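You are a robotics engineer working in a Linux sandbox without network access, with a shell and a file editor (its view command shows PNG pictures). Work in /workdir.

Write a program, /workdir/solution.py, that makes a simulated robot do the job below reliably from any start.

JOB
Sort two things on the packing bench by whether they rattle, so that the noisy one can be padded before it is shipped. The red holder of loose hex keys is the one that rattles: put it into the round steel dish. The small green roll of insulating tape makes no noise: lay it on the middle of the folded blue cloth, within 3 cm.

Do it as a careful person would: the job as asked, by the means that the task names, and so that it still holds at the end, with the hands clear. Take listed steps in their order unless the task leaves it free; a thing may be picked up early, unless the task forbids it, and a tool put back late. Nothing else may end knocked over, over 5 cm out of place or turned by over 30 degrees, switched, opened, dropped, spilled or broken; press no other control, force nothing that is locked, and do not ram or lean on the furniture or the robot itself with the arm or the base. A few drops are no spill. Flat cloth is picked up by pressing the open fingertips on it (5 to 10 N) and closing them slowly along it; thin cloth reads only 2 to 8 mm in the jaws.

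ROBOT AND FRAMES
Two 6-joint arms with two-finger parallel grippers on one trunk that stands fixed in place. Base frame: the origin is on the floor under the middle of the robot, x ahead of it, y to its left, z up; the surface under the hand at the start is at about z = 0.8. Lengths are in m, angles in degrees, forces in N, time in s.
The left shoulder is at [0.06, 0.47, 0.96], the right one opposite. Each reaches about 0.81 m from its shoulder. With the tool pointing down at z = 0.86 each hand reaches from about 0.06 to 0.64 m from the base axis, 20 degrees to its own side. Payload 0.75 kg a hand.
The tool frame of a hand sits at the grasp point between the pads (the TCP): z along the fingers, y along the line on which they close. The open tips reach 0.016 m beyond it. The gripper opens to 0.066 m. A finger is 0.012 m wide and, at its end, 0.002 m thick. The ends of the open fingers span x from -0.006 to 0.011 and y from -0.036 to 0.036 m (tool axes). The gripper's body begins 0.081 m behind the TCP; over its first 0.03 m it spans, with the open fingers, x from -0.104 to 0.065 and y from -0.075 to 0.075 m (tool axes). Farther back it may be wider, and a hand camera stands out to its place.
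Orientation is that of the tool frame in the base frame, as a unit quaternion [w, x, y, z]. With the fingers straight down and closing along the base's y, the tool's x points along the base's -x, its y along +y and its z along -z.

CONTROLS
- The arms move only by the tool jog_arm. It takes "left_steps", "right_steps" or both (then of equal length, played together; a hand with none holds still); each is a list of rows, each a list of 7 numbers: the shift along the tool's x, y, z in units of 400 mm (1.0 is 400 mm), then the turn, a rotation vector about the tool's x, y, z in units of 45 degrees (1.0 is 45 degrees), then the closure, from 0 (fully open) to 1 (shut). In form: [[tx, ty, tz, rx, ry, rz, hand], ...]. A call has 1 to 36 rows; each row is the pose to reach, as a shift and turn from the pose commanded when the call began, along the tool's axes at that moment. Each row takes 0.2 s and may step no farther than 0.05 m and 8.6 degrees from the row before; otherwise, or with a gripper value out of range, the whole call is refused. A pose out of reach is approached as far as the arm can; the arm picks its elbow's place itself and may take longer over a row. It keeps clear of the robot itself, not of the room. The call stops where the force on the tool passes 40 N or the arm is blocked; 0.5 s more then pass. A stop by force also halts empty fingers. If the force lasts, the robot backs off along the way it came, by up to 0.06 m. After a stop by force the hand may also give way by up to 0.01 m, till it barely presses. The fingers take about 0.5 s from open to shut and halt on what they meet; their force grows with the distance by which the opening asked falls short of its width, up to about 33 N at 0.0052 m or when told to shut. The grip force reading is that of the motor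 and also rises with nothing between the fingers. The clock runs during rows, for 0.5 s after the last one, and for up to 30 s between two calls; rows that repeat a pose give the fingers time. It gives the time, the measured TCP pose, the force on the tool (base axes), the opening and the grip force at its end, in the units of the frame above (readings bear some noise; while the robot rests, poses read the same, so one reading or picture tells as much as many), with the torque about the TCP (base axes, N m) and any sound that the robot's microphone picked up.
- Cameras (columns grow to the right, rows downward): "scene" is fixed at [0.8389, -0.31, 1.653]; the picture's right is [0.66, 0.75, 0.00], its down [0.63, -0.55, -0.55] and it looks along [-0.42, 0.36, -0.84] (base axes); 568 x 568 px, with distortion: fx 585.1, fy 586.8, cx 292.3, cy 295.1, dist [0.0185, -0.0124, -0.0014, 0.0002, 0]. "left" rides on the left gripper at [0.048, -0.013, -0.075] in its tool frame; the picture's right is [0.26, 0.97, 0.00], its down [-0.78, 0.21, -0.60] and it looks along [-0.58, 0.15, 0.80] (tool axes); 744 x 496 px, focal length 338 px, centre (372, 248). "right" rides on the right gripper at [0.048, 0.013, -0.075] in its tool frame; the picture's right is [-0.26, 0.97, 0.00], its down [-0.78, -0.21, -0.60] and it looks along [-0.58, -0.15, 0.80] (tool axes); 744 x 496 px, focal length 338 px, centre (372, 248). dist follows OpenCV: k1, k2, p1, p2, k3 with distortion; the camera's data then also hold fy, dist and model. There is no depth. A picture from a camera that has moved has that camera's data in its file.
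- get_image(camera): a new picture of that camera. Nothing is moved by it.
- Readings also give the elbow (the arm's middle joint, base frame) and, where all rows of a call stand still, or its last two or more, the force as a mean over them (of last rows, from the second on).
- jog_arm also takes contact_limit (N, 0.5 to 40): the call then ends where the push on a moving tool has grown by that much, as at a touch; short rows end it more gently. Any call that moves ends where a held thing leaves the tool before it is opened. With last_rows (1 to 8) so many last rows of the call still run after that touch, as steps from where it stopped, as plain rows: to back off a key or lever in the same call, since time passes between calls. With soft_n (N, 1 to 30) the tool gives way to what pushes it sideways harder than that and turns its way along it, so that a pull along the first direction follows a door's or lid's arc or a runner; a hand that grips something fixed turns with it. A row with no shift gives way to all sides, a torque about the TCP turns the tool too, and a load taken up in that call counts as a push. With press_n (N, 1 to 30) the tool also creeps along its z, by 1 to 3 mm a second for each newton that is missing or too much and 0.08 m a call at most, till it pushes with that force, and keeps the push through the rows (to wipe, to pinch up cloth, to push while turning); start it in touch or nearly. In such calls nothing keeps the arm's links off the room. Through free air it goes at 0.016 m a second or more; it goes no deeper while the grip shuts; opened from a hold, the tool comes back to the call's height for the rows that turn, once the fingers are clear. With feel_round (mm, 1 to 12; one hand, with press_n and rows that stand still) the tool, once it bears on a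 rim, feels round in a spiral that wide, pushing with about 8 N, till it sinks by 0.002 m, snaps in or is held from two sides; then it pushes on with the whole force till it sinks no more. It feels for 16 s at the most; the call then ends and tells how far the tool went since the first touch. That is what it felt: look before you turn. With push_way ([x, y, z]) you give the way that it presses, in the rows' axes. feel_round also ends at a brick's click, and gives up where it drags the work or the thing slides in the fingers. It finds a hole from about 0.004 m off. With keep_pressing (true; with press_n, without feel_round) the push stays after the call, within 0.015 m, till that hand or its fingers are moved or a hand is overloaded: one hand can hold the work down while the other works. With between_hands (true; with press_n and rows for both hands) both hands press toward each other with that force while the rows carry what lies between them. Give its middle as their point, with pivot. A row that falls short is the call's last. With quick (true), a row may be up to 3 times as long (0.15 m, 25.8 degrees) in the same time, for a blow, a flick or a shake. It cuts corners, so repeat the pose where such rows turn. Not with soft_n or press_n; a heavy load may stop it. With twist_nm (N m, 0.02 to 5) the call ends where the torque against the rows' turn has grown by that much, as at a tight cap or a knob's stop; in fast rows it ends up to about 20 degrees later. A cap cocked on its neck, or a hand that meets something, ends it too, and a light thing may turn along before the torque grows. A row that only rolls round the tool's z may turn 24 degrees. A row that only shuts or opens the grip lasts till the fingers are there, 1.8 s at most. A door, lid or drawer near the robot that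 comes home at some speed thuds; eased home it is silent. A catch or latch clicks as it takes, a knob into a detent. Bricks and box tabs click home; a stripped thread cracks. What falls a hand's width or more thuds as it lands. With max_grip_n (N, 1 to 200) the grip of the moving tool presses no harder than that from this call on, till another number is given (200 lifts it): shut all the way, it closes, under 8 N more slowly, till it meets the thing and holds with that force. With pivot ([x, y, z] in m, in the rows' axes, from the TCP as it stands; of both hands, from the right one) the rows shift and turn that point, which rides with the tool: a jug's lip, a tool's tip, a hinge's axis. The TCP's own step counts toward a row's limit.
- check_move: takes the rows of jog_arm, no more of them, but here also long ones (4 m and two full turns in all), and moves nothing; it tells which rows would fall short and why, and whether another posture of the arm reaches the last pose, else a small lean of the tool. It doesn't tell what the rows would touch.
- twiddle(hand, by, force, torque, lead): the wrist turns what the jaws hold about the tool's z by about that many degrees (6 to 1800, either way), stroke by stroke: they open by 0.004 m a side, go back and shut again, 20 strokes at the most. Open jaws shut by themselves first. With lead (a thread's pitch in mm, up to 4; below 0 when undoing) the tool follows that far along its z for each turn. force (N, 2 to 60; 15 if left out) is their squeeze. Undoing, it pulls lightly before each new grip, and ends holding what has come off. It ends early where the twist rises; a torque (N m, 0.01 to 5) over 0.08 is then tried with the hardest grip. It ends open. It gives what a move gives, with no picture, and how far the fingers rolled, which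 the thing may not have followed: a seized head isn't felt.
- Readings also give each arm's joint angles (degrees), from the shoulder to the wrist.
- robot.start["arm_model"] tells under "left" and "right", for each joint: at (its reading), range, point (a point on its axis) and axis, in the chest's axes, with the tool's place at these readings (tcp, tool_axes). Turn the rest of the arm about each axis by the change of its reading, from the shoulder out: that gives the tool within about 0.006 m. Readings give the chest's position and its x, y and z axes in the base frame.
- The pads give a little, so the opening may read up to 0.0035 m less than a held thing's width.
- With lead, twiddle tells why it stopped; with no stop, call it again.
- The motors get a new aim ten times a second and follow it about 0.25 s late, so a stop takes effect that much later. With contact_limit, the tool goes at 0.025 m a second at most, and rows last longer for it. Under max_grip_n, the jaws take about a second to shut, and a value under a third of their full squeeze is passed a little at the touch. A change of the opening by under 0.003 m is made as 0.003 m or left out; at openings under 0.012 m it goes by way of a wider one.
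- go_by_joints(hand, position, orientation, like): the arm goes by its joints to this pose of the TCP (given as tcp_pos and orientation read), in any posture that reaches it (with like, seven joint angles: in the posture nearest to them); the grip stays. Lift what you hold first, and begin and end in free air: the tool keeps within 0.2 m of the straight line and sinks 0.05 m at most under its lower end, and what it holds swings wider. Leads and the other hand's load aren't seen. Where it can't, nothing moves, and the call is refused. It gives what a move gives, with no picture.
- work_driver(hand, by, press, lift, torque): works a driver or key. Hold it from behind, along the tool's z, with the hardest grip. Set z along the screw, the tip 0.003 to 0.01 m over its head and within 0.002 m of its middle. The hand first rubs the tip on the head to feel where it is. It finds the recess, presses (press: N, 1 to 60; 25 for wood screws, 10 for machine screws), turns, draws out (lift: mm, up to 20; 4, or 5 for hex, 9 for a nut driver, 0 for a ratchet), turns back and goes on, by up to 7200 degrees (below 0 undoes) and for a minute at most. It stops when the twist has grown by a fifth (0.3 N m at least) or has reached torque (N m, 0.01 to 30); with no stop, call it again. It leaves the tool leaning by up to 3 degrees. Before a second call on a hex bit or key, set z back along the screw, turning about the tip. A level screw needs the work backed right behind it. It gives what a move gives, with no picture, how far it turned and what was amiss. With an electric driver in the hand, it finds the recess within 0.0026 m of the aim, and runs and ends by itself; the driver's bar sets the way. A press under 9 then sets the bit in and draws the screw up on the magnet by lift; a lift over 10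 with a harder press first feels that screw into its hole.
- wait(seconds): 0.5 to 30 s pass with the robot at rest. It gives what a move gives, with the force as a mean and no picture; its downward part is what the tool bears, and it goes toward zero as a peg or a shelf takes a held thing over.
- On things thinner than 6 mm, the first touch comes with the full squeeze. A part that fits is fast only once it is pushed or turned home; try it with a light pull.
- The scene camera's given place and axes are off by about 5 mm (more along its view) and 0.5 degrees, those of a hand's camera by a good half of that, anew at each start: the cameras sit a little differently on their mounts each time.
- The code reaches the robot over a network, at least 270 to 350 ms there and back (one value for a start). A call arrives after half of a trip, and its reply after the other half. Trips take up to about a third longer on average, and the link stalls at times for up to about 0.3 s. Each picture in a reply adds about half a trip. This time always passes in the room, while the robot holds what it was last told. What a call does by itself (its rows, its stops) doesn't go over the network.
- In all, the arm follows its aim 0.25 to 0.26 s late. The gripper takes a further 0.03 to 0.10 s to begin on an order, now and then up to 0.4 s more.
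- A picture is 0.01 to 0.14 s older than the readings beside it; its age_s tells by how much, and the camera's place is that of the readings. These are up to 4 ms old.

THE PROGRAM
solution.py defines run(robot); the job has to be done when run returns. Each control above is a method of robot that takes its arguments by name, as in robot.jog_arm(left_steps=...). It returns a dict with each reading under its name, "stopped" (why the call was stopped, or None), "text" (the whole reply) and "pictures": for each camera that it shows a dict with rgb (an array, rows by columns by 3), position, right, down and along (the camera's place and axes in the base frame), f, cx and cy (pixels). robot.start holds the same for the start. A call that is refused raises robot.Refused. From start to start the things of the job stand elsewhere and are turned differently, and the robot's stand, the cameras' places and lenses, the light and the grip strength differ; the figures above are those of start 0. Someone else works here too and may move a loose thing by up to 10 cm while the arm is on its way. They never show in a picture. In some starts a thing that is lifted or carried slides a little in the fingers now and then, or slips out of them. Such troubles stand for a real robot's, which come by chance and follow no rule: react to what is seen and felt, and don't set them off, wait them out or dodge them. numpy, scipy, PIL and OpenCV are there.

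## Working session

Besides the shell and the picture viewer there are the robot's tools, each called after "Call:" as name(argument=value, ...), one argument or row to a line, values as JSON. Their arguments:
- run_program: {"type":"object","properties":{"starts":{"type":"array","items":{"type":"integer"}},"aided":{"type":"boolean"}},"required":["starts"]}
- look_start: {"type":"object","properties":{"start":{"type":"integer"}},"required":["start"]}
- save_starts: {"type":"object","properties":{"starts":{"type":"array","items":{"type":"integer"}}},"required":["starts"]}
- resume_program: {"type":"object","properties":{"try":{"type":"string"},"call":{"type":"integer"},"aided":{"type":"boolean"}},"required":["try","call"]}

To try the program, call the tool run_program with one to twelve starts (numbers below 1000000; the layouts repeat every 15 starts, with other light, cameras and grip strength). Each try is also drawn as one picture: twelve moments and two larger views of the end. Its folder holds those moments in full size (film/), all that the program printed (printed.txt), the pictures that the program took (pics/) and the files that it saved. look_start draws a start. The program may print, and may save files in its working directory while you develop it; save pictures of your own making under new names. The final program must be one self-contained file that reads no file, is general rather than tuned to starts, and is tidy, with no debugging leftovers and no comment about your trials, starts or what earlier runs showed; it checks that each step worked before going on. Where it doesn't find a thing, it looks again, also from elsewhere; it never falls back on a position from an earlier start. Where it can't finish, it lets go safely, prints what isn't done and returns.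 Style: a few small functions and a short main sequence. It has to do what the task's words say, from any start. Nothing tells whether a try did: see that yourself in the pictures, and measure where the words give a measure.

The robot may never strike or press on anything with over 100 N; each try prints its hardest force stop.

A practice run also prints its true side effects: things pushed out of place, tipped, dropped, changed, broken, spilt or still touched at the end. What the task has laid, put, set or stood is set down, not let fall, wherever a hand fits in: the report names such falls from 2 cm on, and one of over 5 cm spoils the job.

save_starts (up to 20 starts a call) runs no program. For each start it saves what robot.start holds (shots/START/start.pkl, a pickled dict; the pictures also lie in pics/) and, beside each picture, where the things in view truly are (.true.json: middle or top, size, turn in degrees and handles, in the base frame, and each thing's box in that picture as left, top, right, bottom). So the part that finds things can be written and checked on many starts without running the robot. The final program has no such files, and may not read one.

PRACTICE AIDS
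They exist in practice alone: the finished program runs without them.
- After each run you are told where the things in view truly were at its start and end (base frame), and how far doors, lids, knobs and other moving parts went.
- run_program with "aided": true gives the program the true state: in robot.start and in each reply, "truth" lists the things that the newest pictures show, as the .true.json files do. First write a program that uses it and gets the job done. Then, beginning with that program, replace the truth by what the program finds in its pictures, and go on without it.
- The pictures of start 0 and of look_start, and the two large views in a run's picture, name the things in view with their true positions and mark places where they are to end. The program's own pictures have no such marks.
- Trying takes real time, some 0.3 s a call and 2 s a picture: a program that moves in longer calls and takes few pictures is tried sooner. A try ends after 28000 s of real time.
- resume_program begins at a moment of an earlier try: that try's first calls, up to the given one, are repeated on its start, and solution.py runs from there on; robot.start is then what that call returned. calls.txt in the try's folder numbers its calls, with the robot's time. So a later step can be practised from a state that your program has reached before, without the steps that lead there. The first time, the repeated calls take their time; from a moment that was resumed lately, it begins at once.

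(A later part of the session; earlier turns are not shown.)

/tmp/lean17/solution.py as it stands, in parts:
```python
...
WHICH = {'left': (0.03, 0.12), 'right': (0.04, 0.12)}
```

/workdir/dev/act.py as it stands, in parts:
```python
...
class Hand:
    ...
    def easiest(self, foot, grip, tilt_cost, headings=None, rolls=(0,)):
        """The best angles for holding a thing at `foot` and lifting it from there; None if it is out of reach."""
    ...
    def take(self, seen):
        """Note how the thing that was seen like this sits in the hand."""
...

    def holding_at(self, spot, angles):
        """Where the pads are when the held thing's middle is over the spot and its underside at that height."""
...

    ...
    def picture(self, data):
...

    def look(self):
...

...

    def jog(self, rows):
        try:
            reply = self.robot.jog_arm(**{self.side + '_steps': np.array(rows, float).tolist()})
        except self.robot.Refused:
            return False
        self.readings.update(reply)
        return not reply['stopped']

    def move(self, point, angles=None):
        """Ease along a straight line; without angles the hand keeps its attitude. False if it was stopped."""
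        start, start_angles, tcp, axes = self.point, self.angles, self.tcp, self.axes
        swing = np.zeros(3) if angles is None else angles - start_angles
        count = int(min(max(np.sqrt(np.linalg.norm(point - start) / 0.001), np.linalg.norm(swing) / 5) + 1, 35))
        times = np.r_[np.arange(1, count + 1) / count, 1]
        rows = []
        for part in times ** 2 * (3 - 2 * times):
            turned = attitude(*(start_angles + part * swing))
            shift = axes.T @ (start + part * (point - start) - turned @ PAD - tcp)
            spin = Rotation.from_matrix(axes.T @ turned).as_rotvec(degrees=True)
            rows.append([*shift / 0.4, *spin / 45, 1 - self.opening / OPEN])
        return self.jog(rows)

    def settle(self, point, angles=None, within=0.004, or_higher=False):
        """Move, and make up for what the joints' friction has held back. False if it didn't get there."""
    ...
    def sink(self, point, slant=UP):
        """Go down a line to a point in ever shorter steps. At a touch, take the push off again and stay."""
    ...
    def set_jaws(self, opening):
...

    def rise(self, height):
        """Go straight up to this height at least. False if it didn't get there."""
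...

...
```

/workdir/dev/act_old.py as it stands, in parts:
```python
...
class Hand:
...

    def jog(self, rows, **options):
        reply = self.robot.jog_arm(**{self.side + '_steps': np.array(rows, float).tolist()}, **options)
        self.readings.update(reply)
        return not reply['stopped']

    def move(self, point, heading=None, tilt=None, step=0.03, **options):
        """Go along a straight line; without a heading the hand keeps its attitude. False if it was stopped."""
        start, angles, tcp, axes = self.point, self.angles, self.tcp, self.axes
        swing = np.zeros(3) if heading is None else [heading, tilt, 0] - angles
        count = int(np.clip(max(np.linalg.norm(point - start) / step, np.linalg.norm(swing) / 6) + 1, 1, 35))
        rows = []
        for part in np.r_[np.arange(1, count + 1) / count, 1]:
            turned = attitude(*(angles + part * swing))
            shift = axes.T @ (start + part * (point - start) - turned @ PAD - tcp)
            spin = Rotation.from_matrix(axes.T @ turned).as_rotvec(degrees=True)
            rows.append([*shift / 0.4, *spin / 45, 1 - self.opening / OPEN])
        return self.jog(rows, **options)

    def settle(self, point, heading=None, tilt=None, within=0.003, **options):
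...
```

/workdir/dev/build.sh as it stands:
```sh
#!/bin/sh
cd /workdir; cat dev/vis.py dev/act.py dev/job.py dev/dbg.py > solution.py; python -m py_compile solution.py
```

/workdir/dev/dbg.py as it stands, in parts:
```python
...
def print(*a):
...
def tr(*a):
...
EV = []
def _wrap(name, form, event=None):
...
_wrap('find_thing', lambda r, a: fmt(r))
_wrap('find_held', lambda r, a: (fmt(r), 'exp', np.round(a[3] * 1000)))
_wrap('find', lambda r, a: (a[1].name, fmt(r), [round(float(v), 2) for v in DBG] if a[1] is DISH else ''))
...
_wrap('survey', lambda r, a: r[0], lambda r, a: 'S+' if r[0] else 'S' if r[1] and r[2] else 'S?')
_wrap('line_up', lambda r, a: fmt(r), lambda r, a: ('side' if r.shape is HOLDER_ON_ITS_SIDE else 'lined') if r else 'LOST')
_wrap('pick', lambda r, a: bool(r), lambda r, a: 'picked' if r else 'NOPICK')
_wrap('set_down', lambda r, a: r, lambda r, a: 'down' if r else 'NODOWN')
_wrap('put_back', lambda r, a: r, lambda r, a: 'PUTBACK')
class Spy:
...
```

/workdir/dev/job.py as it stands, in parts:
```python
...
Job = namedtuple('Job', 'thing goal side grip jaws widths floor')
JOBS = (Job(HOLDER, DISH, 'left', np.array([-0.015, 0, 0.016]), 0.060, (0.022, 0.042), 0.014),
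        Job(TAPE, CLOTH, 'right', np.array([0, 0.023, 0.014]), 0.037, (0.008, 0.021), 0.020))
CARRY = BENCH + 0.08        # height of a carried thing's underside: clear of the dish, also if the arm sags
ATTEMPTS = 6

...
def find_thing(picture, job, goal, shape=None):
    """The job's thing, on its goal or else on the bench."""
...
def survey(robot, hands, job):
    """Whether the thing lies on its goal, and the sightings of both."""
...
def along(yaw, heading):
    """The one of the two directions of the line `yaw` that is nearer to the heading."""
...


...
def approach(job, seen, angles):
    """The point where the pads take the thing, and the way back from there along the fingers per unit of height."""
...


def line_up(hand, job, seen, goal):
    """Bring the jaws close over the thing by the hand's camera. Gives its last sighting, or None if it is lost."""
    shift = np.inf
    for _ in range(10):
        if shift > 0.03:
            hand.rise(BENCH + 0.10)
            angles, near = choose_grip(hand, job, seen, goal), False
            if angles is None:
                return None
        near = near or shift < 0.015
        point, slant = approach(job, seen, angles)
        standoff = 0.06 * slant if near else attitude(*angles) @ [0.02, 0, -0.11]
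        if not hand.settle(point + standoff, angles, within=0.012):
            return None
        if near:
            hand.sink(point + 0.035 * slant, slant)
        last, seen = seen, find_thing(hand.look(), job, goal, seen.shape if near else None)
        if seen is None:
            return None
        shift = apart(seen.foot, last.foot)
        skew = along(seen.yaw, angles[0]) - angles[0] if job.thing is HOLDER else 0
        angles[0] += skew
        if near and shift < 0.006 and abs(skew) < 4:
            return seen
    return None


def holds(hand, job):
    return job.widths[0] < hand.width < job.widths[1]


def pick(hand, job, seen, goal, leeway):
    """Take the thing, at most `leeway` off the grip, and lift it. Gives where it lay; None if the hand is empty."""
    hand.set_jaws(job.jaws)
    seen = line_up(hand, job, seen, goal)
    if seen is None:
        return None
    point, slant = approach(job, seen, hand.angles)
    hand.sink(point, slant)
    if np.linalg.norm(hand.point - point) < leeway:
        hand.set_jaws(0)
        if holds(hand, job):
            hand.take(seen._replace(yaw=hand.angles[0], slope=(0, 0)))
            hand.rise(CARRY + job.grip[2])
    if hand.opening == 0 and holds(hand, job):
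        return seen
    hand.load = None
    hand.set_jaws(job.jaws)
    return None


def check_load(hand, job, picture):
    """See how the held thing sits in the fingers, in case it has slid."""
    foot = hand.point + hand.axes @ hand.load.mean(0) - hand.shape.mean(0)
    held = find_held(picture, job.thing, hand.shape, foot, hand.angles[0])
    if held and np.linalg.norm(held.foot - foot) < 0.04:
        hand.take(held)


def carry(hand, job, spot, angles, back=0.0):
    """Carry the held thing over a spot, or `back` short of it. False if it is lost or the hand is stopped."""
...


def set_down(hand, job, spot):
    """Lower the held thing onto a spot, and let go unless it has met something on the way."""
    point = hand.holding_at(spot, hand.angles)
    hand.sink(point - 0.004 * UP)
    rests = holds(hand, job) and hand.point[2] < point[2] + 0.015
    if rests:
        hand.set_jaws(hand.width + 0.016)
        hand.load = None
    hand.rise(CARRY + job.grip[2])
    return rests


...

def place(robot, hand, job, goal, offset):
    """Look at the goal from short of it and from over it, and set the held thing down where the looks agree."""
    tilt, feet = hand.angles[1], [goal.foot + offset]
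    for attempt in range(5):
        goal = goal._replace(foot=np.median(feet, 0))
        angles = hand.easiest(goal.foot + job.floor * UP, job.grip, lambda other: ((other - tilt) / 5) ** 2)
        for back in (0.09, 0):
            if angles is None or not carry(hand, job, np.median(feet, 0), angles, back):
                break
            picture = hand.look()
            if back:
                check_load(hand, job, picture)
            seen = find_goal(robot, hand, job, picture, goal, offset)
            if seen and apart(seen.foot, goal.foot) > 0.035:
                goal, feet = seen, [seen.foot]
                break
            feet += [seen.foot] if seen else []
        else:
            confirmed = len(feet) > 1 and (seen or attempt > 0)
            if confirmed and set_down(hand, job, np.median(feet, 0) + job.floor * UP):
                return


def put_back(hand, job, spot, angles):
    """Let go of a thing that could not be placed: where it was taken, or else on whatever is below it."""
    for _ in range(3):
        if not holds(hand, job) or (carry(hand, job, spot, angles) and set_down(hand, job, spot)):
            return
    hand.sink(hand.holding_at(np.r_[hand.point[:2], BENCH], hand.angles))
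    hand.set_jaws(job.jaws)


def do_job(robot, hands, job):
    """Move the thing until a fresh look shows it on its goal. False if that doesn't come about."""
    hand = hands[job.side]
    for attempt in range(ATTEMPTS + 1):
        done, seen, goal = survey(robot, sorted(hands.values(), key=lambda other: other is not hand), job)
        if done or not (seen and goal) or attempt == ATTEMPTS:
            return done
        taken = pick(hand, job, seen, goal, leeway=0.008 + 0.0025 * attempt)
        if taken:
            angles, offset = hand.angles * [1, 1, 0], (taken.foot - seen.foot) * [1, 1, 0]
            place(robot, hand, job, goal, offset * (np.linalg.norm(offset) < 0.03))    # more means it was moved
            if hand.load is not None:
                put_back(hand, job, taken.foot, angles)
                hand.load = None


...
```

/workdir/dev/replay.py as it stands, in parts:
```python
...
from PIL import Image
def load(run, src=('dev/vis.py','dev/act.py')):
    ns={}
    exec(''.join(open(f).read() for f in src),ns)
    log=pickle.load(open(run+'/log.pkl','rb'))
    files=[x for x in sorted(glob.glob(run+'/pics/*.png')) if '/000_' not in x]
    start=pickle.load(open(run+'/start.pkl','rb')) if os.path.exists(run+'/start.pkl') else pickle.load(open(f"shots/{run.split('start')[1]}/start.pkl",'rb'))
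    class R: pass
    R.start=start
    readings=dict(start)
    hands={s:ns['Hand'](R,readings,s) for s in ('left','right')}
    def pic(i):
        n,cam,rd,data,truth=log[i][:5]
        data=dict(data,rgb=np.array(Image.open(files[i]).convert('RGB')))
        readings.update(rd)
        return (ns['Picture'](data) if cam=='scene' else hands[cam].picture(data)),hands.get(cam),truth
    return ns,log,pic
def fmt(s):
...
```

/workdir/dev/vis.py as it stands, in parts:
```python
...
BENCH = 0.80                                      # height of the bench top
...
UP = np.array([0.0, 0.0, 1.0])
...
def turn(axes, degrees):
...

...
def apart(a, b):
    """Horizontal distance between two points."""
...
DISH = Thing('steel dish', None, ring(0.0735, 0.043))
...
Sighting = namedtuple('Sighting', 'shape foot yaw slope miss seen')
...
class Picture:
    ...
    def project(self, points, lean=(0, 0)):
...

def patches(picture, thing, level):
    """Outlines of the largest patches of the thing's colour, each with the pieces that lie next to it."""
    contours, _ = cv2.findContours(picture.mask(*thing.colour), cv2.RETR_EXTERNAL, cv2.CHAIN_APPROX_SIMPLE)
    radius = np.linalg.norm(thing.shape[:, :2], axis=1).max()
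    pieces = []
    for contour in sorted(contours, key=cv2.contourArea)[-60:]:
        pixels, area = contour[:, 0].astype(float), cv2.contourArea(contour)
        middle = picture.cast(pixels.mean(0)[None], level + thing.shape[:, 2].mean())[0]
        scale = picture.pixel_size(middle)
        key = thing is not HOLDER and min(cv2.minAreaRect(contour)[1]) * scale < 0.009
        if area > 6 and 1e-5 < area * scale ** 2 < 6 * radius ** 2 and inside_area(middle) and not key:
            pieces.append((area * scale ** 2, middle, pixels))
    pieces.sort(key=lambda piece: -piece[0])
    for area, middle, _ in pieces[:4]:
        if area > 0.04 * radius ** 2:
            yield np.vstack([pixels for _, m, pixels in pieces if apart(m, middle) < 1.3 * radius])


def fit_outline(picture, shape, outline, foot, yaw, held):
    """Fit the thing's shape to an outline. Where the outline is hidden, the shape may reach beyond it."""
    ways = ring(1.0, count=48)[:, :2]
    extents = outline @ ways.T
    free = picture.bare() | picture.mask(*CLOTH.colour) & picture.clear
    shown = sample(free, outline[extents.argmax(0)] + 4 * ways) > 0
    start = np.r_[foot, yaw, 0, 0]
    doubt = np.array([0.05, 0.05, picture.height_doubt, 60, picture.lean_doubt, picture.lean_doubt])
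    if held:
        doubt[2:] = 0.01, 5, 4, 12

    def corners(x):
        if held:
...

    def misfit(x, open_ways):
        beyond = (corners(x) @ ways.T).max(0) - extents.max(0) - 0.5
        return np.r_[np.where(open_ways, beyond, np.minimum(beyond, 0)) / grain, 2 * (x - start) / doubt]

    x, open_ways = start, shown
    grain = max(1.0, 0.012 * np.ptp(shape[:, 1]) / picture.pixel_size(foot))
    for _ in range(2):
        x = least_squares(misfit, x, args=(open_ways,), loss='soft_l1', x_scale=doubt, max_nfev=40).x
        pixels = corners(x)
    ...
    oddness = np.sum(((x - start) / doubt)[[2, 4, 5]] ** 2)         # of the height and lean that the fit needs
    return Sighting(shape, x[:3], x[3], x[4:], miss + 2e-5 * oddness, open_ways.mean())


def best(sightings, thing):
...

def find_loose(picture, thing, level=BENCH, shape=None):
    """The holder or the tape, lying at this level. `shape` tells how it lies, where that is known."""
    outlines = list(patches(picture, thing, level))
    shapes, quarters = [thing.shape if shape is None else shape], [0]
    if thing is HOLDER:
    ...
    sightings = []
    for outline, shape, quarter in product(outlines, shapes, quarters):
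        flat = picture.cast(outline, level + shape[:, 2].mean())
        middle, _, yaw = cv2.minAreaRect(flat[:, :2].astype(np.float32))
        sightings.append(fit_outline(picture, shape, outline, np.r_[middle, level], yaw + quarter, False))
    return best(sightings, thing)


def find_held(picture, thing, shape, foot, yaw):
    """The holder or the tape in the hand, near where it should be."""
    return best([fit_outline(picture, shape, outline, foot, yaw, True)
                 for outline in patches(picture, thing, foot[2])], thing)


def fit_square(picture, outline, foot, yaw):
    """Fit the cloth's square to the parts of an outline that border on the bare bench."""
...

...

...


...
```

View /tmp/m.png

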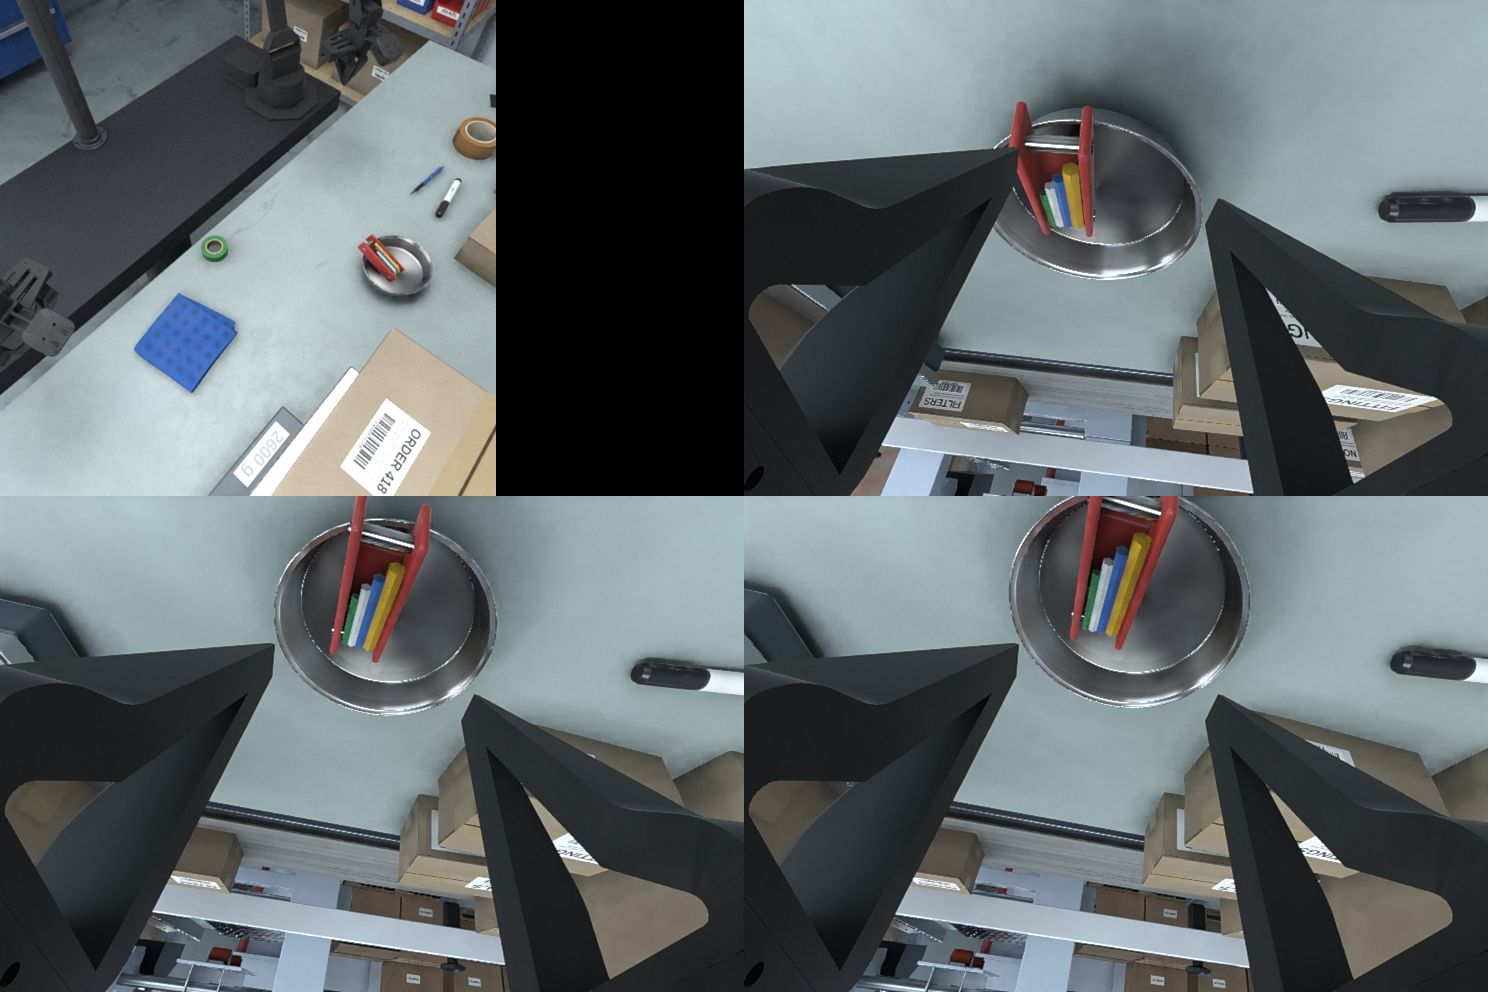

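```bash
cd /workdir && python - <<'EOF'
p='dev/vis.py'; s=open(p).read()
s=s.replace('''def fit_outline(picture, shape, outline, foot, yaw, held):
    """Fit the thing's shape to an outline. Where the outline is hidden, the shape may reach beyond it."""''','''def fit_outline(picture, shape, outline, foot, yaw, level):
    """Fit a shape, level or not, to an outline. Where the outline is hidden, the shape may reach beyond it."""''')
s=s.replace("    if held:\n        doubt[2:] = 0.01, 5, 4, 12","    if not level:\n        doubt[2:] = 0.01, 5, 4, 12")
s=s.replace('''        if held:
            return picture.project(shape @ turn('ZXY', x[3:]).T + x[:3])
        return picture.project(shape @ turn('z', x[3]).T + x[:3], x[4:])
''','''        if level:
            return picture.project(shape @ turn('z', x[3]).T + x[:3], x[4:])
        return picture.project(shape @ turn('ZXY', x[3:]).T + x[:3])
''')
s=s.replace("return Sighting(shape, x[:3], x[3], x[4:], miss + 2e-5","return Sighting(shape, x[:3], x[3], x[4:] * (not level), miss + 2e-5")
a=s.index('def find_loose'); b=s.index('def find_held')
body=s[a:b].replace("level=BENCH, shape=None):","height=BENCH, shape=None, level=True):").replace("lying at this level","lying at this height").replace("thing, level))","thing, height))").replace("outline, level + shape","outline, height + shape").replace("np.r_[middle, level], yaw + quarter, False","np.r_[middle, height], yaw + quarter, level")
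s=s[:a]+body+s[b:]
s=s.replace("fit_outline(picture, shape, outline, foot, yaw, True)","fit_outline(picture, shape, outline, foot, yaw, level=False)")
s=s.replace("def patches(picture, thing, level):","def patches(picture, thing, height):").replace("[None], level + thing.shape","[None], height + thing.shape")
open(p,'w').write(s)
EOF
cat > dev/t_lean.py <<'EOF'
import sys; sys.path.insert(0,'dev')
from replay import *
for run,idx in (('runs/011_start17',list(range(3,12))),('runs/011_start23',range(3,32)),('runs/010_start21',range(6,12)),('runs/009_start12',range(6,12)),('runs/011_start15',range(3,7))):
    ns,log,pic=load(run)
    for i in idx:
        if run.endswith('23') and 9<i<26: continue
        p,h,t=pic(i); T={a['name'][:4]:a for a in t}
        if 'hex ' not in T: continue
        a=ns['find_loose'](p,ns['HOLDER'],0.814 if T['hex ']['centre'][2]>.82 else .8); b=ns['find_loose'](p,ns['HOLDER'],0.83,None,False)
        f=lambda s:(fmt(s),'S' if s and s.shape is not ns['HOLDER'].shape else '')
        print(run[9:],i,log[i][1],T['hex ']['centre'],T['hex ']['yaw'],T['hex ']['tilt'],*f(a),*f(b))
EOF
python dev/t_lean.py
```

```text
start17 3 scene [0.579, 0.194, 0.845] 176.0 19 ([580.0, 211.0, 814.0], -15, [-0.0, -0.0], 1.4, 1.0)  ([577.0, 201.0, 830.0], 3, [-0.6, 27.0], 0.7, 1.0) 
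start17 4 left [0.579, 0.194, 0.845] 176.0 19 ([604.0, 197.0, 859.0], -5, [0.0, -0.0], 1.9, 0.67)  ([575.0, 194.0, 833.0], 176, [3.7, -19.5], 0.5, 0.67) 
start17 5 left [0.579, 0.194, 0.845] 176.0 19 ([622.0, 200.0, 853.0], 176, [0.0, -0.0], 1.7, 0.65)  ([577.0, 195.0, 835.0], 176, [3.3, -20.0], 0.4, 0.65) 
start17 6 left [0.579, 0.194, 0.845] 176.0 19 ([566.0, 195.0, 855.0], -2, [0.0, -0.0], 2.3, 0.38) S ([558.0, 194.0, 868.0], -2, [0.4, 33.3], 0.8, 0.42) 
start17 7 left [0.579, 0.194, 0.845] 176.0 19 ([617.0, 200.0, 868.0], 176, [0.0, -0.0], 2.1, 0.6)  ([575.0, 194.0, 837.0], 176, [3.6, -20.0], 0.4, 0.6) 
start17 8 left [0.579, 0.194, 0.845] 176.0 19 ([575.0, 211.0, 822.0], 174, [0.0, 0.0], 0.5, 0.42)  ([575.0, 195.0, 835.0], 176, [3.0, -17.8], 0.3, 0.46) 
start17 9 left [0.579, 0.194, 0.845] 176.0 19 ([610.0, 198.0, 862.0], 176, [0.0, -0.0], 2.0, 0.73)  ([575.0, 194.0, 835.0], 176, [3.6, -20.1], 0.4, 0.73) 
start17 10 left [0.579, 0.194, 0.845] 176.0 19 ([573.0, 213.0, 823.0], 174, [0.0, 0.0], 0.4, 0.42)  ([571.0, 195.0, 839.0], 177, [3.6, -17.2], 0.3, 0.46) 
start17 11 left [0.579, 0.194, 0.845] 176.0 19 ([605.0, 197.0, 862.0], 175, [0.0, -0.0], 2.0, 0.73)  ([574.0, 194.0, 835.0], 176, [3.4, -19.9], 0.4, 0.73) 
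start23 3 scene [0.488, 0.242, 0.846] 137.0 21 ([473.0, 236.0, 814.0], 143, [-0.0, -0.0], 1.2, 0.96)  ([472.0, 240.0, 821.0], 137, [0.8, -23.1], 0.6, 0.96) 
start23 4 left [0.488, 0.242, 0.846] 137.0 21 ([511.0, 220.0, 852.0], 139, [-0.0, -0.0], 1.6, 0.98)  ([482.0, 242.0, 834.0], 141, [1.0, -20.9], 0.3, 0.98) 
start23 5 left [0.488, 0.242, 0.846] 137.0 21 ([487.0, 229.0, 822.0], 141, [-0.0, -0.0], 1.5, 0.67)  ([475.0, 240.0, 859.0], 142, [-3.2, -36.6], 0.8, 0.69) 
start23 6 left [0.488, 0.242, 0.846] 137.0 21 ([495.0, 244.0, 815.0], 139, [0.0, -0.0], 1.0, 1.0)  ([482.0, 241.0, 833.0], 141, [0.7, -20.8], 0.4, 1.0) 
start23 7 left [0.488, 0.242, 0.846] 137.0 21 ([510.0, 215.0, 851.0], -41, [-0.0, -0.0], 1.7, 1.0)  ([483.0, 241.0, 836.0], 141, [-0.7, -22.0], 0.4, 1.0) 
start23 8 left [0.488, 0.242, 0.846] 137.0 21 ([464.0, 244.0, 859.0], 142, [-0.0, -0.0], 1.4, 0.5) S ([474.0, 240.0, 861.0], 142, [-2.7, -37.5], 0.8, 0.58) 
start23 9 left [0.488, 0.242, 0.846] 137.0 21 ([520.0, 233.0, 830.0], 139, [-0.0, -0.0], 1.2, 1.0)  ([481.0, 241.0, 837.0], 141, [0.5, -22.3], 0.3, 1.0) 
start23 26 left [0.488, 0.242, 0.846] 137.0 21 ([511.0, 220.0, 853.0], 139, [-0.0, -0.0], 1.7, 1.0)  ([482.0, 242.0, 834.0], 141, [1.0, -21.1], 0.4, 1.0) 
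start23 27 left [0.488, 0.242, 0.846] 137.0 21 ([487.0, 231.0, 819.0], 140, [-0.0, -0.0], 0.9, 0.6)  ([477.0, 239.0, 848.0], 141, [-1.1, -30.0], 0.4, 0.52) 
start23 28 left [0.488, 0.242, 0.846] 137.0 21 ([497.0, 243.0, 817.0], 139, [0.0, -0.0], 1.0, 1.0)  ([482.0, 241.0, 834.0], 141, [0.6, -21.1], 0.4, 1.0) 
start23 29 left [0.488, 0.242, 0.846] 137.0 21 ([489.0, 237.0, 813.0], 141, [0.0, 0.0], 1.3, 1.0)  ([483.0, 241.0, 836.0], 141, [-0.7, -22.2], 0.4, 1.0) 
start23 30 left [0.488, 0.242, 0.846] 137.0 21 ([491.0, 238.0, 837.0], 140, [-0.0, -0.0], 1.3, 1.0)  ([483.0, 244.0, 833.0], 142, [0.0, -19.9], 0.3, 1.0) 
start23 31 left [0.446, 0.257, 0.896] 147.0 20 ([447.0, 255.0, 885.0], 150, [-0.0, -0.0], 2.7, 0.96)  ([441.0, 258.0, 882.0], 152, [0.9, -19.3], 0.9, 0.96) 
start21 6 scene [0.498, 0.193, 0.814] -156.0 0 ([486.0, 191.0, 800.0], 23, [-0.0, 0.0], 1.6, 0.81)  ([495.0, 207.0, 826.0], 28, [-1.7, -13.4], 0.7, 0.81) 
start21 7 left [0.498, 0.193, 0.814] -156.0 0 ([505.0, 188.0, 805.0], 22, [-0.0, -0.0], 0.3, 1.0)  ([503.0, 189.0, 807.0], 22, [1.5, 1.9], 0.4, 1.0) 
start21 8 left [0.498, 0.193, 0.814] -156.0 0 ([505.0, 191.0, 803.0], 202, [0.0, 0.0], 0.3, 1.0)  ([505.0, 190.0, 805.0], 22, [-0.2, 0.8], 0.4, 1.0) 
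start21 9 left [0.498, 0.193, 0.814] -156.0 0 ([501.0, 189.0, 801.0], 21, [-0.0, 0.0], 0.3, 0.75)  ([501.0, 189.0, 802.0], 22, [0.6, 0.7], 0.4, 0.75) 
start21 10 scene [0.498, 0.193, 0.814] -156.0 0 ([485.0, 191.0, 800.0], 203, [-0.0, 0.0], 1.4, 0.83)  ([495.0, 206.0, 825.0], 27, [-3.5, -12.7], 0.7, 0.83) 
start21 11 left [0.498, 0.193, 0.814] -156.0 0 ([505.0, 189.0, 806.0], 21, [0.0, -0.0], 0.3, 0.98)  ([503.0, 188.0, 808.0], 21, [0.7, 1.8], 0.4, 0.98) 
start12 6 scene [0.69, 0.308, 0.828] -14.0 0 ([695.0, 317.0, 814.0], 164, [-0.0, 0.0], 2.4, 0.85) S ([687.0, 281.0, 839.0], 149, [-0.7, 9.7], 1.7, 0.85) S
start12 7 left [0.69, 0.308, 0.828] -14.0 0 ([696.0, 304.0, 820.0], 164, [-0.0, -0.0], 0.7, 0.62)  ([634.0, 324.0, 862.0], 149, [-12.8, -31.5], 1.4, 0.4) S
start12 8 left [0.69, 0.308, 0.828] -14.0 0 ([701.0, 307.0, 823.0], 164, [0.0, -0.0], 0.6, 0.65)  ([677.0, 310.0, 828.0], 163, [1.9, -12.9], 0.3, 0.65) 
start12 9 left [0.69, 0.308, 0.828] -14.0 0 ([656.0, 312.0, 821.0], 164, [0.0, 0.0], 0.2, 0.42) S ([653.0, 313.0, 826.0], 164, [-0.0, -4.5], 0.2, 0.42) S
start12 10 left [0.69, 0.308, 0.828] -14.0 0 ([698.0, 306.0, 819.0], 164, [-0.0, -0.0], 0.6, 0.6)  ([635.0, 315.0, 860.0], 147, [-16.7, -31.6], 1.5, 0.6) S
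start12 11 left [0.69, 0.308, 0.828] -14.0 0 ([684.0, 305.0, 814.0], 165, [-0.0, -0.0], 0.2, 0.44)  ([653.0, 313.0, 827.0], 164, [-0.1, -5.3], 0.1, 0.42) S
start15 3 left [0.35, 0.183, 0.814] -50.0 0 ([355.0, 180.0, 798.0], 130, [0.0, -0.0], 0.3, 1.0)  ([349.0, 181.0, 800.0], 130, [0.9, -4.1], 0.5, 1.0) 
start15 4 left [0.35, 0.183, 0.814] -50.0 0 ([352.0, 183.0, 797.0], 130, [0.0, -0.0], 0.4, 1.0)  ([351.0, 183.0, 799.0], 131, [-0.7, -2.8], 0.6, 1.0) 
start15 5 scene [0.446, 0.276, 0.814] -40.0 180 ([448.0, 284.0, 800.0], 137, [0.0, 0.0], 2.6, 1.0) S ([462.0, 280.0, 827.0], 142, [1.4, 22.2], 1.0, 1.0) 
start15 6 left [0.446, 0.276, 0.814] -40.0 180 ([449.0, 271.0, 801.0], -40, [-0.0, -0.0], 0.4, 0.85)  ([447.0, 274.0, 802.0], 140, [-0.4, -3.1], 0.6, 0.85) 
```

```bash
cd /workdir && python - <<'EOF'
p='dev/vis.py'; s=open(p).read()
s=s.replace("def fit_outline(picture, shape, outline, foot, yaw, level):","def fit_outline(picture, outline, shape, foot, yaw, slope=None):")
s=s.replace('''"""Fit a shape, level or not, to an outline. Where the outline is hidden, the shape may reach beyond it."""''','''"""Fit a shape to an outline; without a slope it lies level. Where the outline is hidden, it may reach beyond."""''')
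s=s.replace("    start = np.r_[foot, yaw, 0, 0]\n    doubt = np.array([0.05, 0.05,","    level = slope is None\n    start = np.r_[foot, yaw, (0, 0) if level else slope]\n    doubt = np.array([0.05, 0.05,")
s=s.replace("shape=None, level=True):","shape=None, slope=None):").replace("fit_outline(picture, shape, outline, np.r_[middle, height], yaw + quarter, level)","fit_outline(picture, outline, shape, np.r_[middle, height], yaw + quarter, slope)")
a=s.index('def find_held'); b=s.index('def fit_square')
s=s[:a]+'''def find_near(picture, thing, shape, foot, yaw, slope):
    """The holder or the tape, held or leaning, near where it should be."""
    return best([fit_outline(picture, outline, shape, foot, yaw, slope)
                 for outline in patches(picture, thing, foot[2])], thing)


'''+s[b:]
open(p,'w').write(s)

p='dev/act.py'; s=open(p).read()
s=s.replace("def jog(self, rows):","def jog(self, rows, **options):").replace("np.array(rows, float).tolist()})","np.array(rows, float).tolist()}, **options)")
s=s.replace("def move(self, point, angles=None):","def move(self, point, angles=None, **options):").replace("        return self.jog(rows)\n","        return self.jog(rows, **options)\n")
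open(p,'w').write(s)

p='dev/job.py'; s=open(p).read()
s=s.replace("0.060, (0.022, 0.042)","0.060, (0.022, 0.039)")
s=s.replace("find_held(picture, job.thing, hand.shape, foot, hand.angles[0])","find_near(picture, job.thing, hand.shape, foot, hand.angles[0], (0, 0))")
s=s.replace('''def line_up(''','''def find_again(picture, job, goal, last, near):
    """The thing in a hand's picture. How it lies is told from afar: a near look shows too little of it."""
    if near and any(last.slope):
        return find_near(picture, job.thing, last.shape, last.foot, last.yaw, last.slope)
    seen = find_thing(picture, job, goal, last.shape if near else None)
    if seen and not near and job.goal is DISH and apart(seen.foot, goal.foot) < 0.13:
        leaning = find_loose(picture, job.thing, BENCH + 0.03, slope=(0, 0))
        if leaning and abs(leaning.slope[1]) > 13 and leaning.miss < 0.6 * seen.miss:
            return leaning
    return seen


def line_up(''')
s=s.replace("find_thing(hand.look(), job, goal, seen.shape if near else None)","find_again(hand.look(), job, goal, seen, near)")
a=s.index('def pick'); b=s.index('def check_load')
s=s[:a]+'''def pick(hand, job, seen, leeway):
    """Take the thing that the jaws are over, at most `leeway` off its grip, and lift it. False if that fails."""
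    point, slant = approach(job, seen, hand.angles)
    hand.sink(point, slant)
    if np.linalg.norm(hand.point - point) > leeway:
        return False
    hand.set_jaws(0)
    if holds(hand, job):
        hand.take(seen._replace(yaw=along(hand.angles[0], seen.yaw)))
        hand.rise(CARRY + job.grip[2])
    if not holds(hand, job):
        hand.set_jaws(job.jaws)
    return holds(hand, job)


def hemmed_in(seen, dish):
    """Whether the holder lies so close beside the dish that a finger would come down on the rim."""
    fingers = seen.foot + np.array([[0, 0.05, 0], [0, -0.05, 0]]) @ turn('z', seen.yaw).T
    return apart(seen.foot, dish.foot) > 0.08 > min(apart(finger, dish.foot) for finger in fingers)


def draw_clear(hand, seen, dish):
    """Draw the holder away from the dish, with the shut fingertips on its top."""
    top, away = seen.foot + np.ptp(seen.shape[:, 2]) * UP, (seen.foot - dish.foot) * [1, 1, 0]
    hand.rise(top[2] + 0.04)
    hand.set_jaws(0)
    if hand.settle(top + 0.04 * UP):
        hand.sink(top)
        hand.move(hand.point + 0.05 * away / np.linalg.norm(away), press_n=5)


'''+s[b:]
s=s.replace('''def place(robot, hand, job, goal, offset):''','''def place(robot, hand, job, goal, offset, tilt):''').replace("    tilt, feet = hand.angles[1], [goal.foot + offset]\n","    feet = [goal.foot + offset]\n")
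s=s.replace('''def place(robot, hand, job, goal, offset, tilt):
    """Look at the goal from short of it and from over it, and set the held thing down where the looks agree."""''','''def place(robot, hand, job, goal, offset, tilt):
    """Look at the goal from short of it and from over it, and set the held thing down where the looks agree."""''')
s=s.replace("job.floor * UP):\n                return\n","job.floor * UP):\n                return\n")
s=s.replace('''        hand.set_jaws(hand.width + 0.016)
        hand.load = None
''','''        hand.set_jaws(hand.width + 0.016)
''')
s=s.replace('''    return job.widths[0] < hand.width < job.widths[1]''','''    return hand.opening == 0 and job.widths[0] < hand.width < job.widths[1]''')
a=s.index('def do_job'); b=s.index('def run')
s=s[:a]+'''def transfer(robot, hand, job, seen, goal, leeway):
    """One attempt at moving the thing to its goal. The hand is empty afterwards."""
    hand.set_jaws(job.jaws)
    close = line_up(hand, job, seen, goal)
    if close and job.goal is DISH and hemmed_in(seen, goal):
        draw_clear(hand, close, goal)
    elif close and pick(hand, job, close, leeway):
        heading, tilt, _ = hand.angles
        pitch = close.slope[1] * np.cos(np.radians(close.yaw - heading))
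        offset = (close.foot - seen.foot) * [1, 1, 0]       # the scene camera's error, unless the thing was moved
        place(robot, hand, job, goal, offset * (np.linalg.norm(offset) < 0.03), tilt + pitch)
        put_back(hand, job, close.foot, np.array([heading, tilt, 0]))


def do_job(robot, hands, job):
    """Move the thing until a fresh look shows it on its goal. False if that doesn't come about."""
    hand = hands[job.side]
    for attempt in range(ATTEMPTS + 1):
        done, seen, goal = survey(robot, sorted(hands.values(), key=lambda other: other is not hand), job)
        if done or not (seen and goal) or attempt == ATTEMPTS:
            return done
        transfer(robot, hand, job, seen, goal, leeway=min(0.008 + 0.0025 * attempt, 0.02))


'''+s[b:]
s=s.replace("ATTEMPTS = 6","ATTEMPTS = 8")
s=s.replace('''"""Let go of a thing that could not be placed: where it was taken, or else on whatever is below it."""''','''"""Let go of a thing that is still held: where it was taken, or else on whatever is below it."""''')
open(p,'w').write(s)

p='dev/dbg.py'; s=open(p).read()
s=s.replace("_wrap('find_held'","_wrap('find_again', lambda r, a: fmt(r))\n_wrap('draw_clear', lambda r, a: r, lambda r, a: 'DRAW')\n_wrap('find_near'")
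s=s.replace("lambda r, a: 'PUTBACK')","lambda r, a: '.')")
s=s.replace("('side' if r.shape","('lean' if any(r.slope) else 'side' if r.shape")
open(p,'w').write(s)
p='dev/t_est.py'; s=open(p).read().replace('find_held','find_near'); open(p,'w').write(s)
EOF
cat > dev/inject.py <<'EOF'

# ---- practice only: let the thing fall at a chosen place near its goal
_place = place
DROPS = {}
def place(robot, hand, job, goal, offset, tilt):
    rng = np.random.default_rng(int(robot.start['pictures']['scene']['rgb'][::37, ::41].sum()) + len(job.side))
    if job.side in WHICH and job.side not in DROPS:
        DROPS[job.side] = 1
        angles = hand.easiest(goal.foot + job.floor * UP, job.grip, lambda other: ((other - tilt) / 5) ** 2)
        if WHICH[job.side] == 'beside':
            way = rng.choice([-1, 1]); angles[0] += way * rng.uniform(10, 40); back = rng.uniform(0.093, 0.10)
            spot = goal.foot + offset + turn('z', angles[0]) @ [rng.uniform(-0.02, 0.02), way * back, 0]
            carry(hand, job, spot, angles)
            hand.sink(hand.holding_at(np.r_[spot[:2], 0.838], hand.angles))
        else:
            back = rng.uniform(*WHICH[job.side])
            angles[0] += rng.uniform(-35, 35)
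            carry(hand, job, goal.foot + offset + np.r_[rng.uniform(-0.02, 0.02, 2), 0], angles, back)
        hand.set_jaws(hand.width + 0.008); hand.rise(CARRY + 0.02)
        EV.append('DROP%d' % (back * 1000)); tr('DROP')
        return
    return _place(robot, hand, job, goal, offset, tilt)
EOF
sh dev/build.sh; cat dev/inject.py >> solution.py; echo "WHICH = {'left': 'beside'}; JOBS = JOBS[:1]" >> solution.py
```

```text
(no output)
```

Call:
run_program(
  starts=[15,16,17,18,23,27],
  aided=true,
)

```text
start 15: the program ran to its end; ended at 245 s after 114 calls; force stops 0; side effects: none; picture: runs/013_start15/film.png
truly, at the start (base frame, m): hex key set middle [0.375, 0.106, 0.814], turned -51.0 degrees; steel parts dish middle [0.565, 0.213, 0.821], turned -47.0 degrees; insulating tape middle [0.334, -0.113, 0.809], turned 151.0 degrees; folded cleaning cloth middle [0.564, -0.161, 0.81], turned 175.0 degrees
truly, at the end (base frame, m): hex key set middle [0.564, 0.213, 0.828], turned -26.0 degrees; steel parts dish middle [0.565, 0.214, 0.821], turned -46.0 degrees; insulating tape middle [0.334, -0.113, 0.809], turned 151.0 degrees; folded cleaning cloth middle [0.564, -0.161, 0.81], turned 175.0 degrees; shipping label middle [0.59, -0.59, 0.801], turned -85.0 degrees
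S grip6 grip6 lined picked DROP95 . S grip6 lined DRAW S grip6 lined picked down . S+ S+ | pics 16 calls 114 t 243.3

start 16: the program ran to its end; ended at 252 s after 118 calls; force stops 0; side effects: none; picture: runs/013_start16/film.png
truly, at the start (base frame, m): hex key set middle [0.353, 0.154, 0.814], turned 135.0 degrees; steel parts dish middle [0.597, 0.078, 0.821], turned 138.0 degrees; insulating tape middle [0.257, -0.053, 0.809], turned 160.0 degrees; folded cleaning cloth middle [0.363, -0.236, 0.81], turned 180.0 degrees; tare key middle [0.645, -0.375, 0.85], slid to -0.0 (shut 0.0, open 0.002)
truly, at the end (base frame, m): hex key set middle [0.581, 0.091, 0.828], turned 145.0 degrees; steel parts dish middle [0.587, 0.089, 0.821], turned 137.0 degrees; insulating tape middle [0.257, -0.053, 0.809], turned 160.0 degrees; folded cleaning cloth middle [0.363, -0.236, 0.81], turned 180.0 degrees; tare key middle [0.645, -0.375, 0.85], slid to -0.0 (shut 0.0, open 0.002); shipping label middle [0.54, -0.64, 0.801], turned -85.0 degrees
truly, parts that move: tare key slides from 0 (shut) to 2 (open) mm: -0 at the start, -0 to -0 on the way, -0 at the end
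S grip24 lined picked DROP97 . S grip30 lined DRAW S grip30 lined picked down . S+ S+ | pics 14 calls 118 t 249.6

start 17: the program ran to its end; ended at 245 s after 117 calls; force stops 0; side effects: none; picture: runs/013_start17/film.png
truly, at the start (base frame, m): hex key set middle [0.399, 0.179, 0.814], turned 131.0 degrees; steel parts dish middle [0.613, 0.207, 0.821], turned -151.0 degrees; insulating tape middle [0.271, -0.017, 0.809], turned 113.0 degrees; folded cleaning cloth middle [0.382, -0.21, 0.81], turned -171.0 degrees
truly, at the end (base frame, m): hex key set middle [0.617, 0.206, 0.828], turned 156.0 degrees; steel parts dish middle [0.613, 0.207, 0.821], turned -151.0 degrees; insulating tape middle [0.271, -0.017, 0.809], turned 113.0 degrees; folded cleaning cloth middle [0.382, -0.21, 0.81], turned -171.0 degrees; pen middle [0.53, 0.5, 0.805], turned -96.0 degrees; marker pen middle [0.6, 0.48, 0.809], turned -82.0 degrees; tare key middle [0.645, -0.375, 0.85], slid to -0.0 (shut 0.0, open 0.002); shipping label middle [0.54, -0.64, 0.801], turned -85.0 degrees
truly, parts that move: tare key slides from 0 (shut) to 2 (open) mm: -0 at the start, -0 to -0 on the way, -0 at the end
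S grip18 grip18 lined picked DROP94 . S grip18 lined DRAW S grip18 lined picked down . S+ S+ | pics 17 calls 117 t 242.7

start 18: the program ran to its end; ended at 233 s after 110 calls; force stops 0; side effects: none; picture: runs/013_start18/film.png
truly, at the start (base frame, m): hex key set middle [0.34, 0.128, 0.814], turned -151.0 degrees; steel parts dish middle [0.522, 0.142, 0.821], turned 62.0 degrees; insulating tape middle [0.472, -0.059, 0.809], turned 155.0 degrees; folded cleaning cloth middle [0.415, -0.219, 0.81], turned 170.0 degrees
truly, at the end (base frame, m): hex key set middle [0.524, 0.14, 0.828], turned 141.0 degrees; steel parts dish middle [0.522, 0.142, 0.821], turned 62.0 degrees; insulating tape middle [0.472, -0.059, 0.809], turned 155.0 degrees; folded cleaning cloth middle [0.415, -0.219, 0.81], turned 170.0 degrees; shipping label middle [0.59, -0.59, 0.801], turned -85.0 degrees
S grip9 lined picked DROP93 . S grip9 lined DRAW S grip9 lined picked down . S+ S+ | pics 17 calls 110 t 230.9

start 23: the program ran to its end; ended at 252 s after 124 calls; force stops 0; side effects: none; picture: runs/013_start23/film.png
truly, at the start (base frame, m): hex key set middle [0.326, 0.253, 0.814], turned 159.0 degrees; steel parts dish middle [0.512, 0.21, 0.821], turned -161.0 degrees; insulating tape middle [0.348, -0.015, 0.809], turned -109.0 degrees; folded cleaning cloth middle [0.51, -0.118, 0.81], turned -18.0 degrees; tare key middle [0.695, -0.275, 0.85], slid to -0.0 (shut 0.0, open 0.002)
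truly, at the end (base frame, m): hex key set middle [0.511, 0.209, 0.828], turned 145.0 degrees; steel parts dish middle [0.512, 0.21, 0.821], turned -160.0 degrees; insulating tape middle [0.348, -0.015, 0.809], turned -109.0 degrees; folded cleaning cloth middle [0.51, -0.118, 0.81], turned -18.0 degrees; shipping label middle [0.59, -0.54, 0.801], turned -85.0 degrees
truly, parts that move: tare key slides from 0 (shut) to 2 (open) mm: -0 at the start, -0 to -0 on the way, -0 at the end
S grip0 lined picked DROP96 . S grip0 lined DRAW S grip0 lined picked down . S+ S+ | pics 16 calls 124 t 248.7

start 27: the program ran to its end; ended at 224 s after 107 calls; force stops 0; side effects: none; picture: runs/013_start27/film.png
truly, at the start (base frame, m): hex key set middle [0.371, 0.115, 0.814], turned -61.0 degrees; steel parts dish middle [0.685, 0.298, 0.821], turned 41.0 degrees; insulating tape middle [0.403, -0.026, 0.809], turned 159.0 degrees; folded cleaning cloth middle [0.575, -0.1, 0.81], turned -14.0 degrees
truly, at the end (base frame, m): hex key set middle [0.689, 0.301, 0.828], turned -15.0 degrees; steel parts dish middle [0.684, 0.297, 0.821], turned 39.0 degrees; insulating tape middle [0.403, -0.026, 0.809], turned 159.0 degrees; folded cleaning cloth middle [0.575, -0.1, 0.81], turned -14.0 degrees; shipping label middle [0.64, -0.54, 0.801], turned -85.0 degrees
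S grip24 lined picked SLIP DROP94 . S grip27 lined DRAW S grip27 lined picked down . S+ S+ | pics 13 calls 107 t 220.8
```

```bash
cd /workdir && grep -v TEXT runs/013_start16/trace.txt | awk '/^DROP/{f=1} f' | grep -v "^[0-9]* l d[0-9] " | cut -c1-150 | sed -n '4,62p'; sh dev/build.sh; cat dev/inject.py >> solution.py; echo "WHICH = {'left': (0.03, 0.065)}; JOBS = JOBS[:1]" >> solution.py
```

```text
  pic 3 scene call 35 hex [0.519, 0.018, 0.814]103.0 stee[0.597, 0.078, 0.821]138.0 insu[0.257, -0.053, 0.809]160.0 fold[0.363, -0.236, 0.81]180.0
     find ('steel dish', ([600, 82, 800], 0, [0.0, -0.0], 0.0, 0.81, ''), [1.11, 0.81, 1.38])
     is_placed False
     find_thing ([522, 20, 800], 108, [-0.0, 0.0], 4.5, 1.0, 'SIDE')
     survey False
   jaws [0.06] 0.0605 0.0 [ 288.  400. 1047.] 
     choose_grip [-71.63247822  30.           0.        ]
88 l d390 at [492 109 902] err [-2  6  1] [-71  29   0] q [ 81  23  47 -50] F [-16  11  -1] w60.5 
  pic 4 left call 38 hex [0.519, 0.018, 0.814]103.0 stee[0.597, 0.078, 0.821]138.0 insu[0.257, -0.053, 0.809]160.0 fold[0.363, -0.236, 0.81]180.0
     find_thing ([519, 14, 803], 102, [-0.0, -0.0], 0.5, 0.71, '')
     find_again ([519, 14, 803], 102, [-0.0, -0.0], 0.5, 0.71, '')
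92 l d54 at [511  61 879] err [ 2 -2  1] [-78  30   0] q [ 65  25  53 -54] F [-20  14  -1] w60.5 
94 l d11 at [511  59 871] err [1 2 2] [-79  30   0] q [ 65  25  52 -55] F [-11   9   3] w60.5 
  pic 5 left call 46 hex [0.519, 0.018, 0.814]103.0 stee[0.597, 0.078, 0.821]138.0 insu[0.257, -0.053, 0.809]160.0 fold[0.363, -0.236, 0.81]180.0
     find_thing ([520, 20, 798], 102, [-0.0, -0.0], 0.4, 0.44, '')
     find_again ([520, 20, 798], 102, [-0.0, -0.0], 0.4, 0.44, '')
106 l d30 at [506  69 849] err [ -4   0 -25] [-77  29  -1] q [ 68  26  51 -56] F [ 19 -14  -5] w60.5 
108 l d26 at [506  70 873] err [-3  1 -1] [-78  29  -1] q [ 68  25  53 -55] F [10 -6 -6] w60.5 
110 l d13 at [515  64 886] err [ 4  1 22] [-79  31   1] q [ 66  25  52 -55] F [-16  14  -1] w60.5 
112 l d14 at [512  66 874] err [ 2 -3  1] [-79  31   1] q [ 68  26  50 -56] F [ 9 -5  4] w60.5 
114 l d11 at [512  65 870] err [1 2 6] [-79  31   1] q [ 69  26  49 -57] F [-2  3  6] w60.5 
  pic 6 left call 57 hex [0.519, 0.018, 0.814]103.0 stee[0.597, 0.078, 0.821]138.0 insu[0.257, -0.053, 0.809]160.0 fold[0.363, -0.236, 0.81]180.0
     find_thing ([521, 26, 808], 102, [-0.0, -0.0], 0.9, 0.79, '')
     find_again ([521, 26, 808], 102, [-0.0, -0.0], 0.9, 0.79, '')
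     line_up ([521, 26, 808], 102, [-0.0, -0.0], 0.9, 0.79, '')
125 l d32 at [506  57 850] err [ -5   3 -26] [-78  29  -1] q [ 66  26  50 -55] F [ -3   0 -10] w60.5 
127 l d26 at [506  58 876] err [0 0 0] [-78  29  -1] q [ 65  24  54 -53] F [-1  2 -9] w60.5 
   jaws [0] 0.0 23.1 [508.  57. 880.] 
132 l d34 at [524  26 902] err [ 3  0 26] [-78  31   1] q [ 51  22  58 -48] F [-24  18  -2] w0.0 
135 l d26 at [522  25 879] err [ 1 -1  3] [-78  31   2] q [ 54  22  55 -49] F [-2  3  5] w0.0 
136 l d12 at [521  26 869] err [0 0 2] [-79  31   2] q [ 56  23  52 -50] F [ 5 -3  6] w0.0 
138 l d12 at [521  25 856] err [ 0 -1 -1] [-78  31   2] q [ 56  24  52 -51] F [1 0 5] w0.0 
148 l d50 at [497  -2 836] err [18  1 -1] [-78  32   3] q [ 60  23  44 -48] F [ 20 -12  11] w0.0 
     draw_clear None
150 l d64 at [481  -4 858] err [-16  -2 -42] [-78  29   0] q [ 57  20  52 -44] F [-2  1 -9] w0.0 
153 l d42 at [480  -4 901] err [-1  0  1] [-78  29   0] q [ 54  19  58 -41] F [ 2 -3 -8] w0.0 
158 l d467 at [ 290  401 1046] err [0 1 6] [-17   2  -2] q [115   2  87  -2] F [11 -5  1] w0.0 
  pic 7 scene call 73 hex [0.485, -0.011, 0.814]104.0 stee[0.597, 0.078, 0.821]138.0 insu[0.257, -0.053, 0.809]160.0 fold[0.363, -0.236, 0.81]180.0
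     find ('steel dish', ([600, 82, 800], 0, [0.0, -0.0], 0.0, 0.98, ''), [1.26, 0.98, 1.28])
     is_placed False
     find_thing ([489, -8, 800], 103, [-0.0, 0.0], 1.4, 1.0, '')
     survey False
   jaws [0.06] 0.06 0.0 [ 289.  402. 1046.] 
     choose_grip [-76.72866475  30.           0.        ]
169 l d398 at [468  81 905] err [0 4 4] [-77  30   1] q [ 81  24  48 -52] F [-17  12  -1] w60.0 
  pic 8 left call 76 hex [0.485, -0.011, 0.814]104.0 stee[0.597, 0.078, 0.821]138.0 insu[0.257, -0.053, 0.809]160.0 fold[0.363, -0.236, 0.81]180.0
     find_thing ([486, -15, 801], 102, [-0.0, -0.0], 0.4, 1.0, '')
     find_again ([486, -15, 801], 102, [-0.0, -0.0], 0.4, 1.0, '')
172 l d55 at [476  34 877] err [0 1 0] [-78  30   0] q [ 70  24  49 -50] F [-17  16   0] w60.0 
174 l d12 at [477  27 867] err [0 0 0] [-79  30   0] q [ 68  24  49 -50] F [-17  16   1] w60.0 
  pic 9 left call 82 hex [0.485, -0.011, 0.814]104.0 stee[0.597, 0.078, 0.821]138.0 insu[0.257, -0.053, 0.809]160.0 fold[0.363, -0.236, 0.81]180.0
     find_thing ([488, -10, 797], -78, [-0.0, -0.0], 0.5, 0.65, '')
     find_again ([488, -10, 797], -78, [-0.0, -0.0], 0.5, 0.65, '')
     line_up ([488, -10, 797], -78, [-0.0, -0.0], 0.5, 0.65, '')
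182 l d12 at [482  18 843] err [ 0 -2  3] [-79  30   0] q [ 66  24  47 -50] F [-6  5  4] w60.0 
184 l d12 at [482  17 828] err [ 0  3 -4] [-78  29   0] q [ 65  24  46 -50] F [-16  15   3] w60.0 
186 l d10 at [485   8 824] err [ 1 -1  2] [-79  30   0] q [ 63  24  46 -50] F [-19  18   2] w60.0 
   jaws [0] 0.0355 33.7 [484.   5. 813.] 
196 l d83 at [480   8 859] err [ -4   3 -37] [-77  27  -2] q [ 57  21  56 -44] F [ -1   1 -12] w35.5 
```

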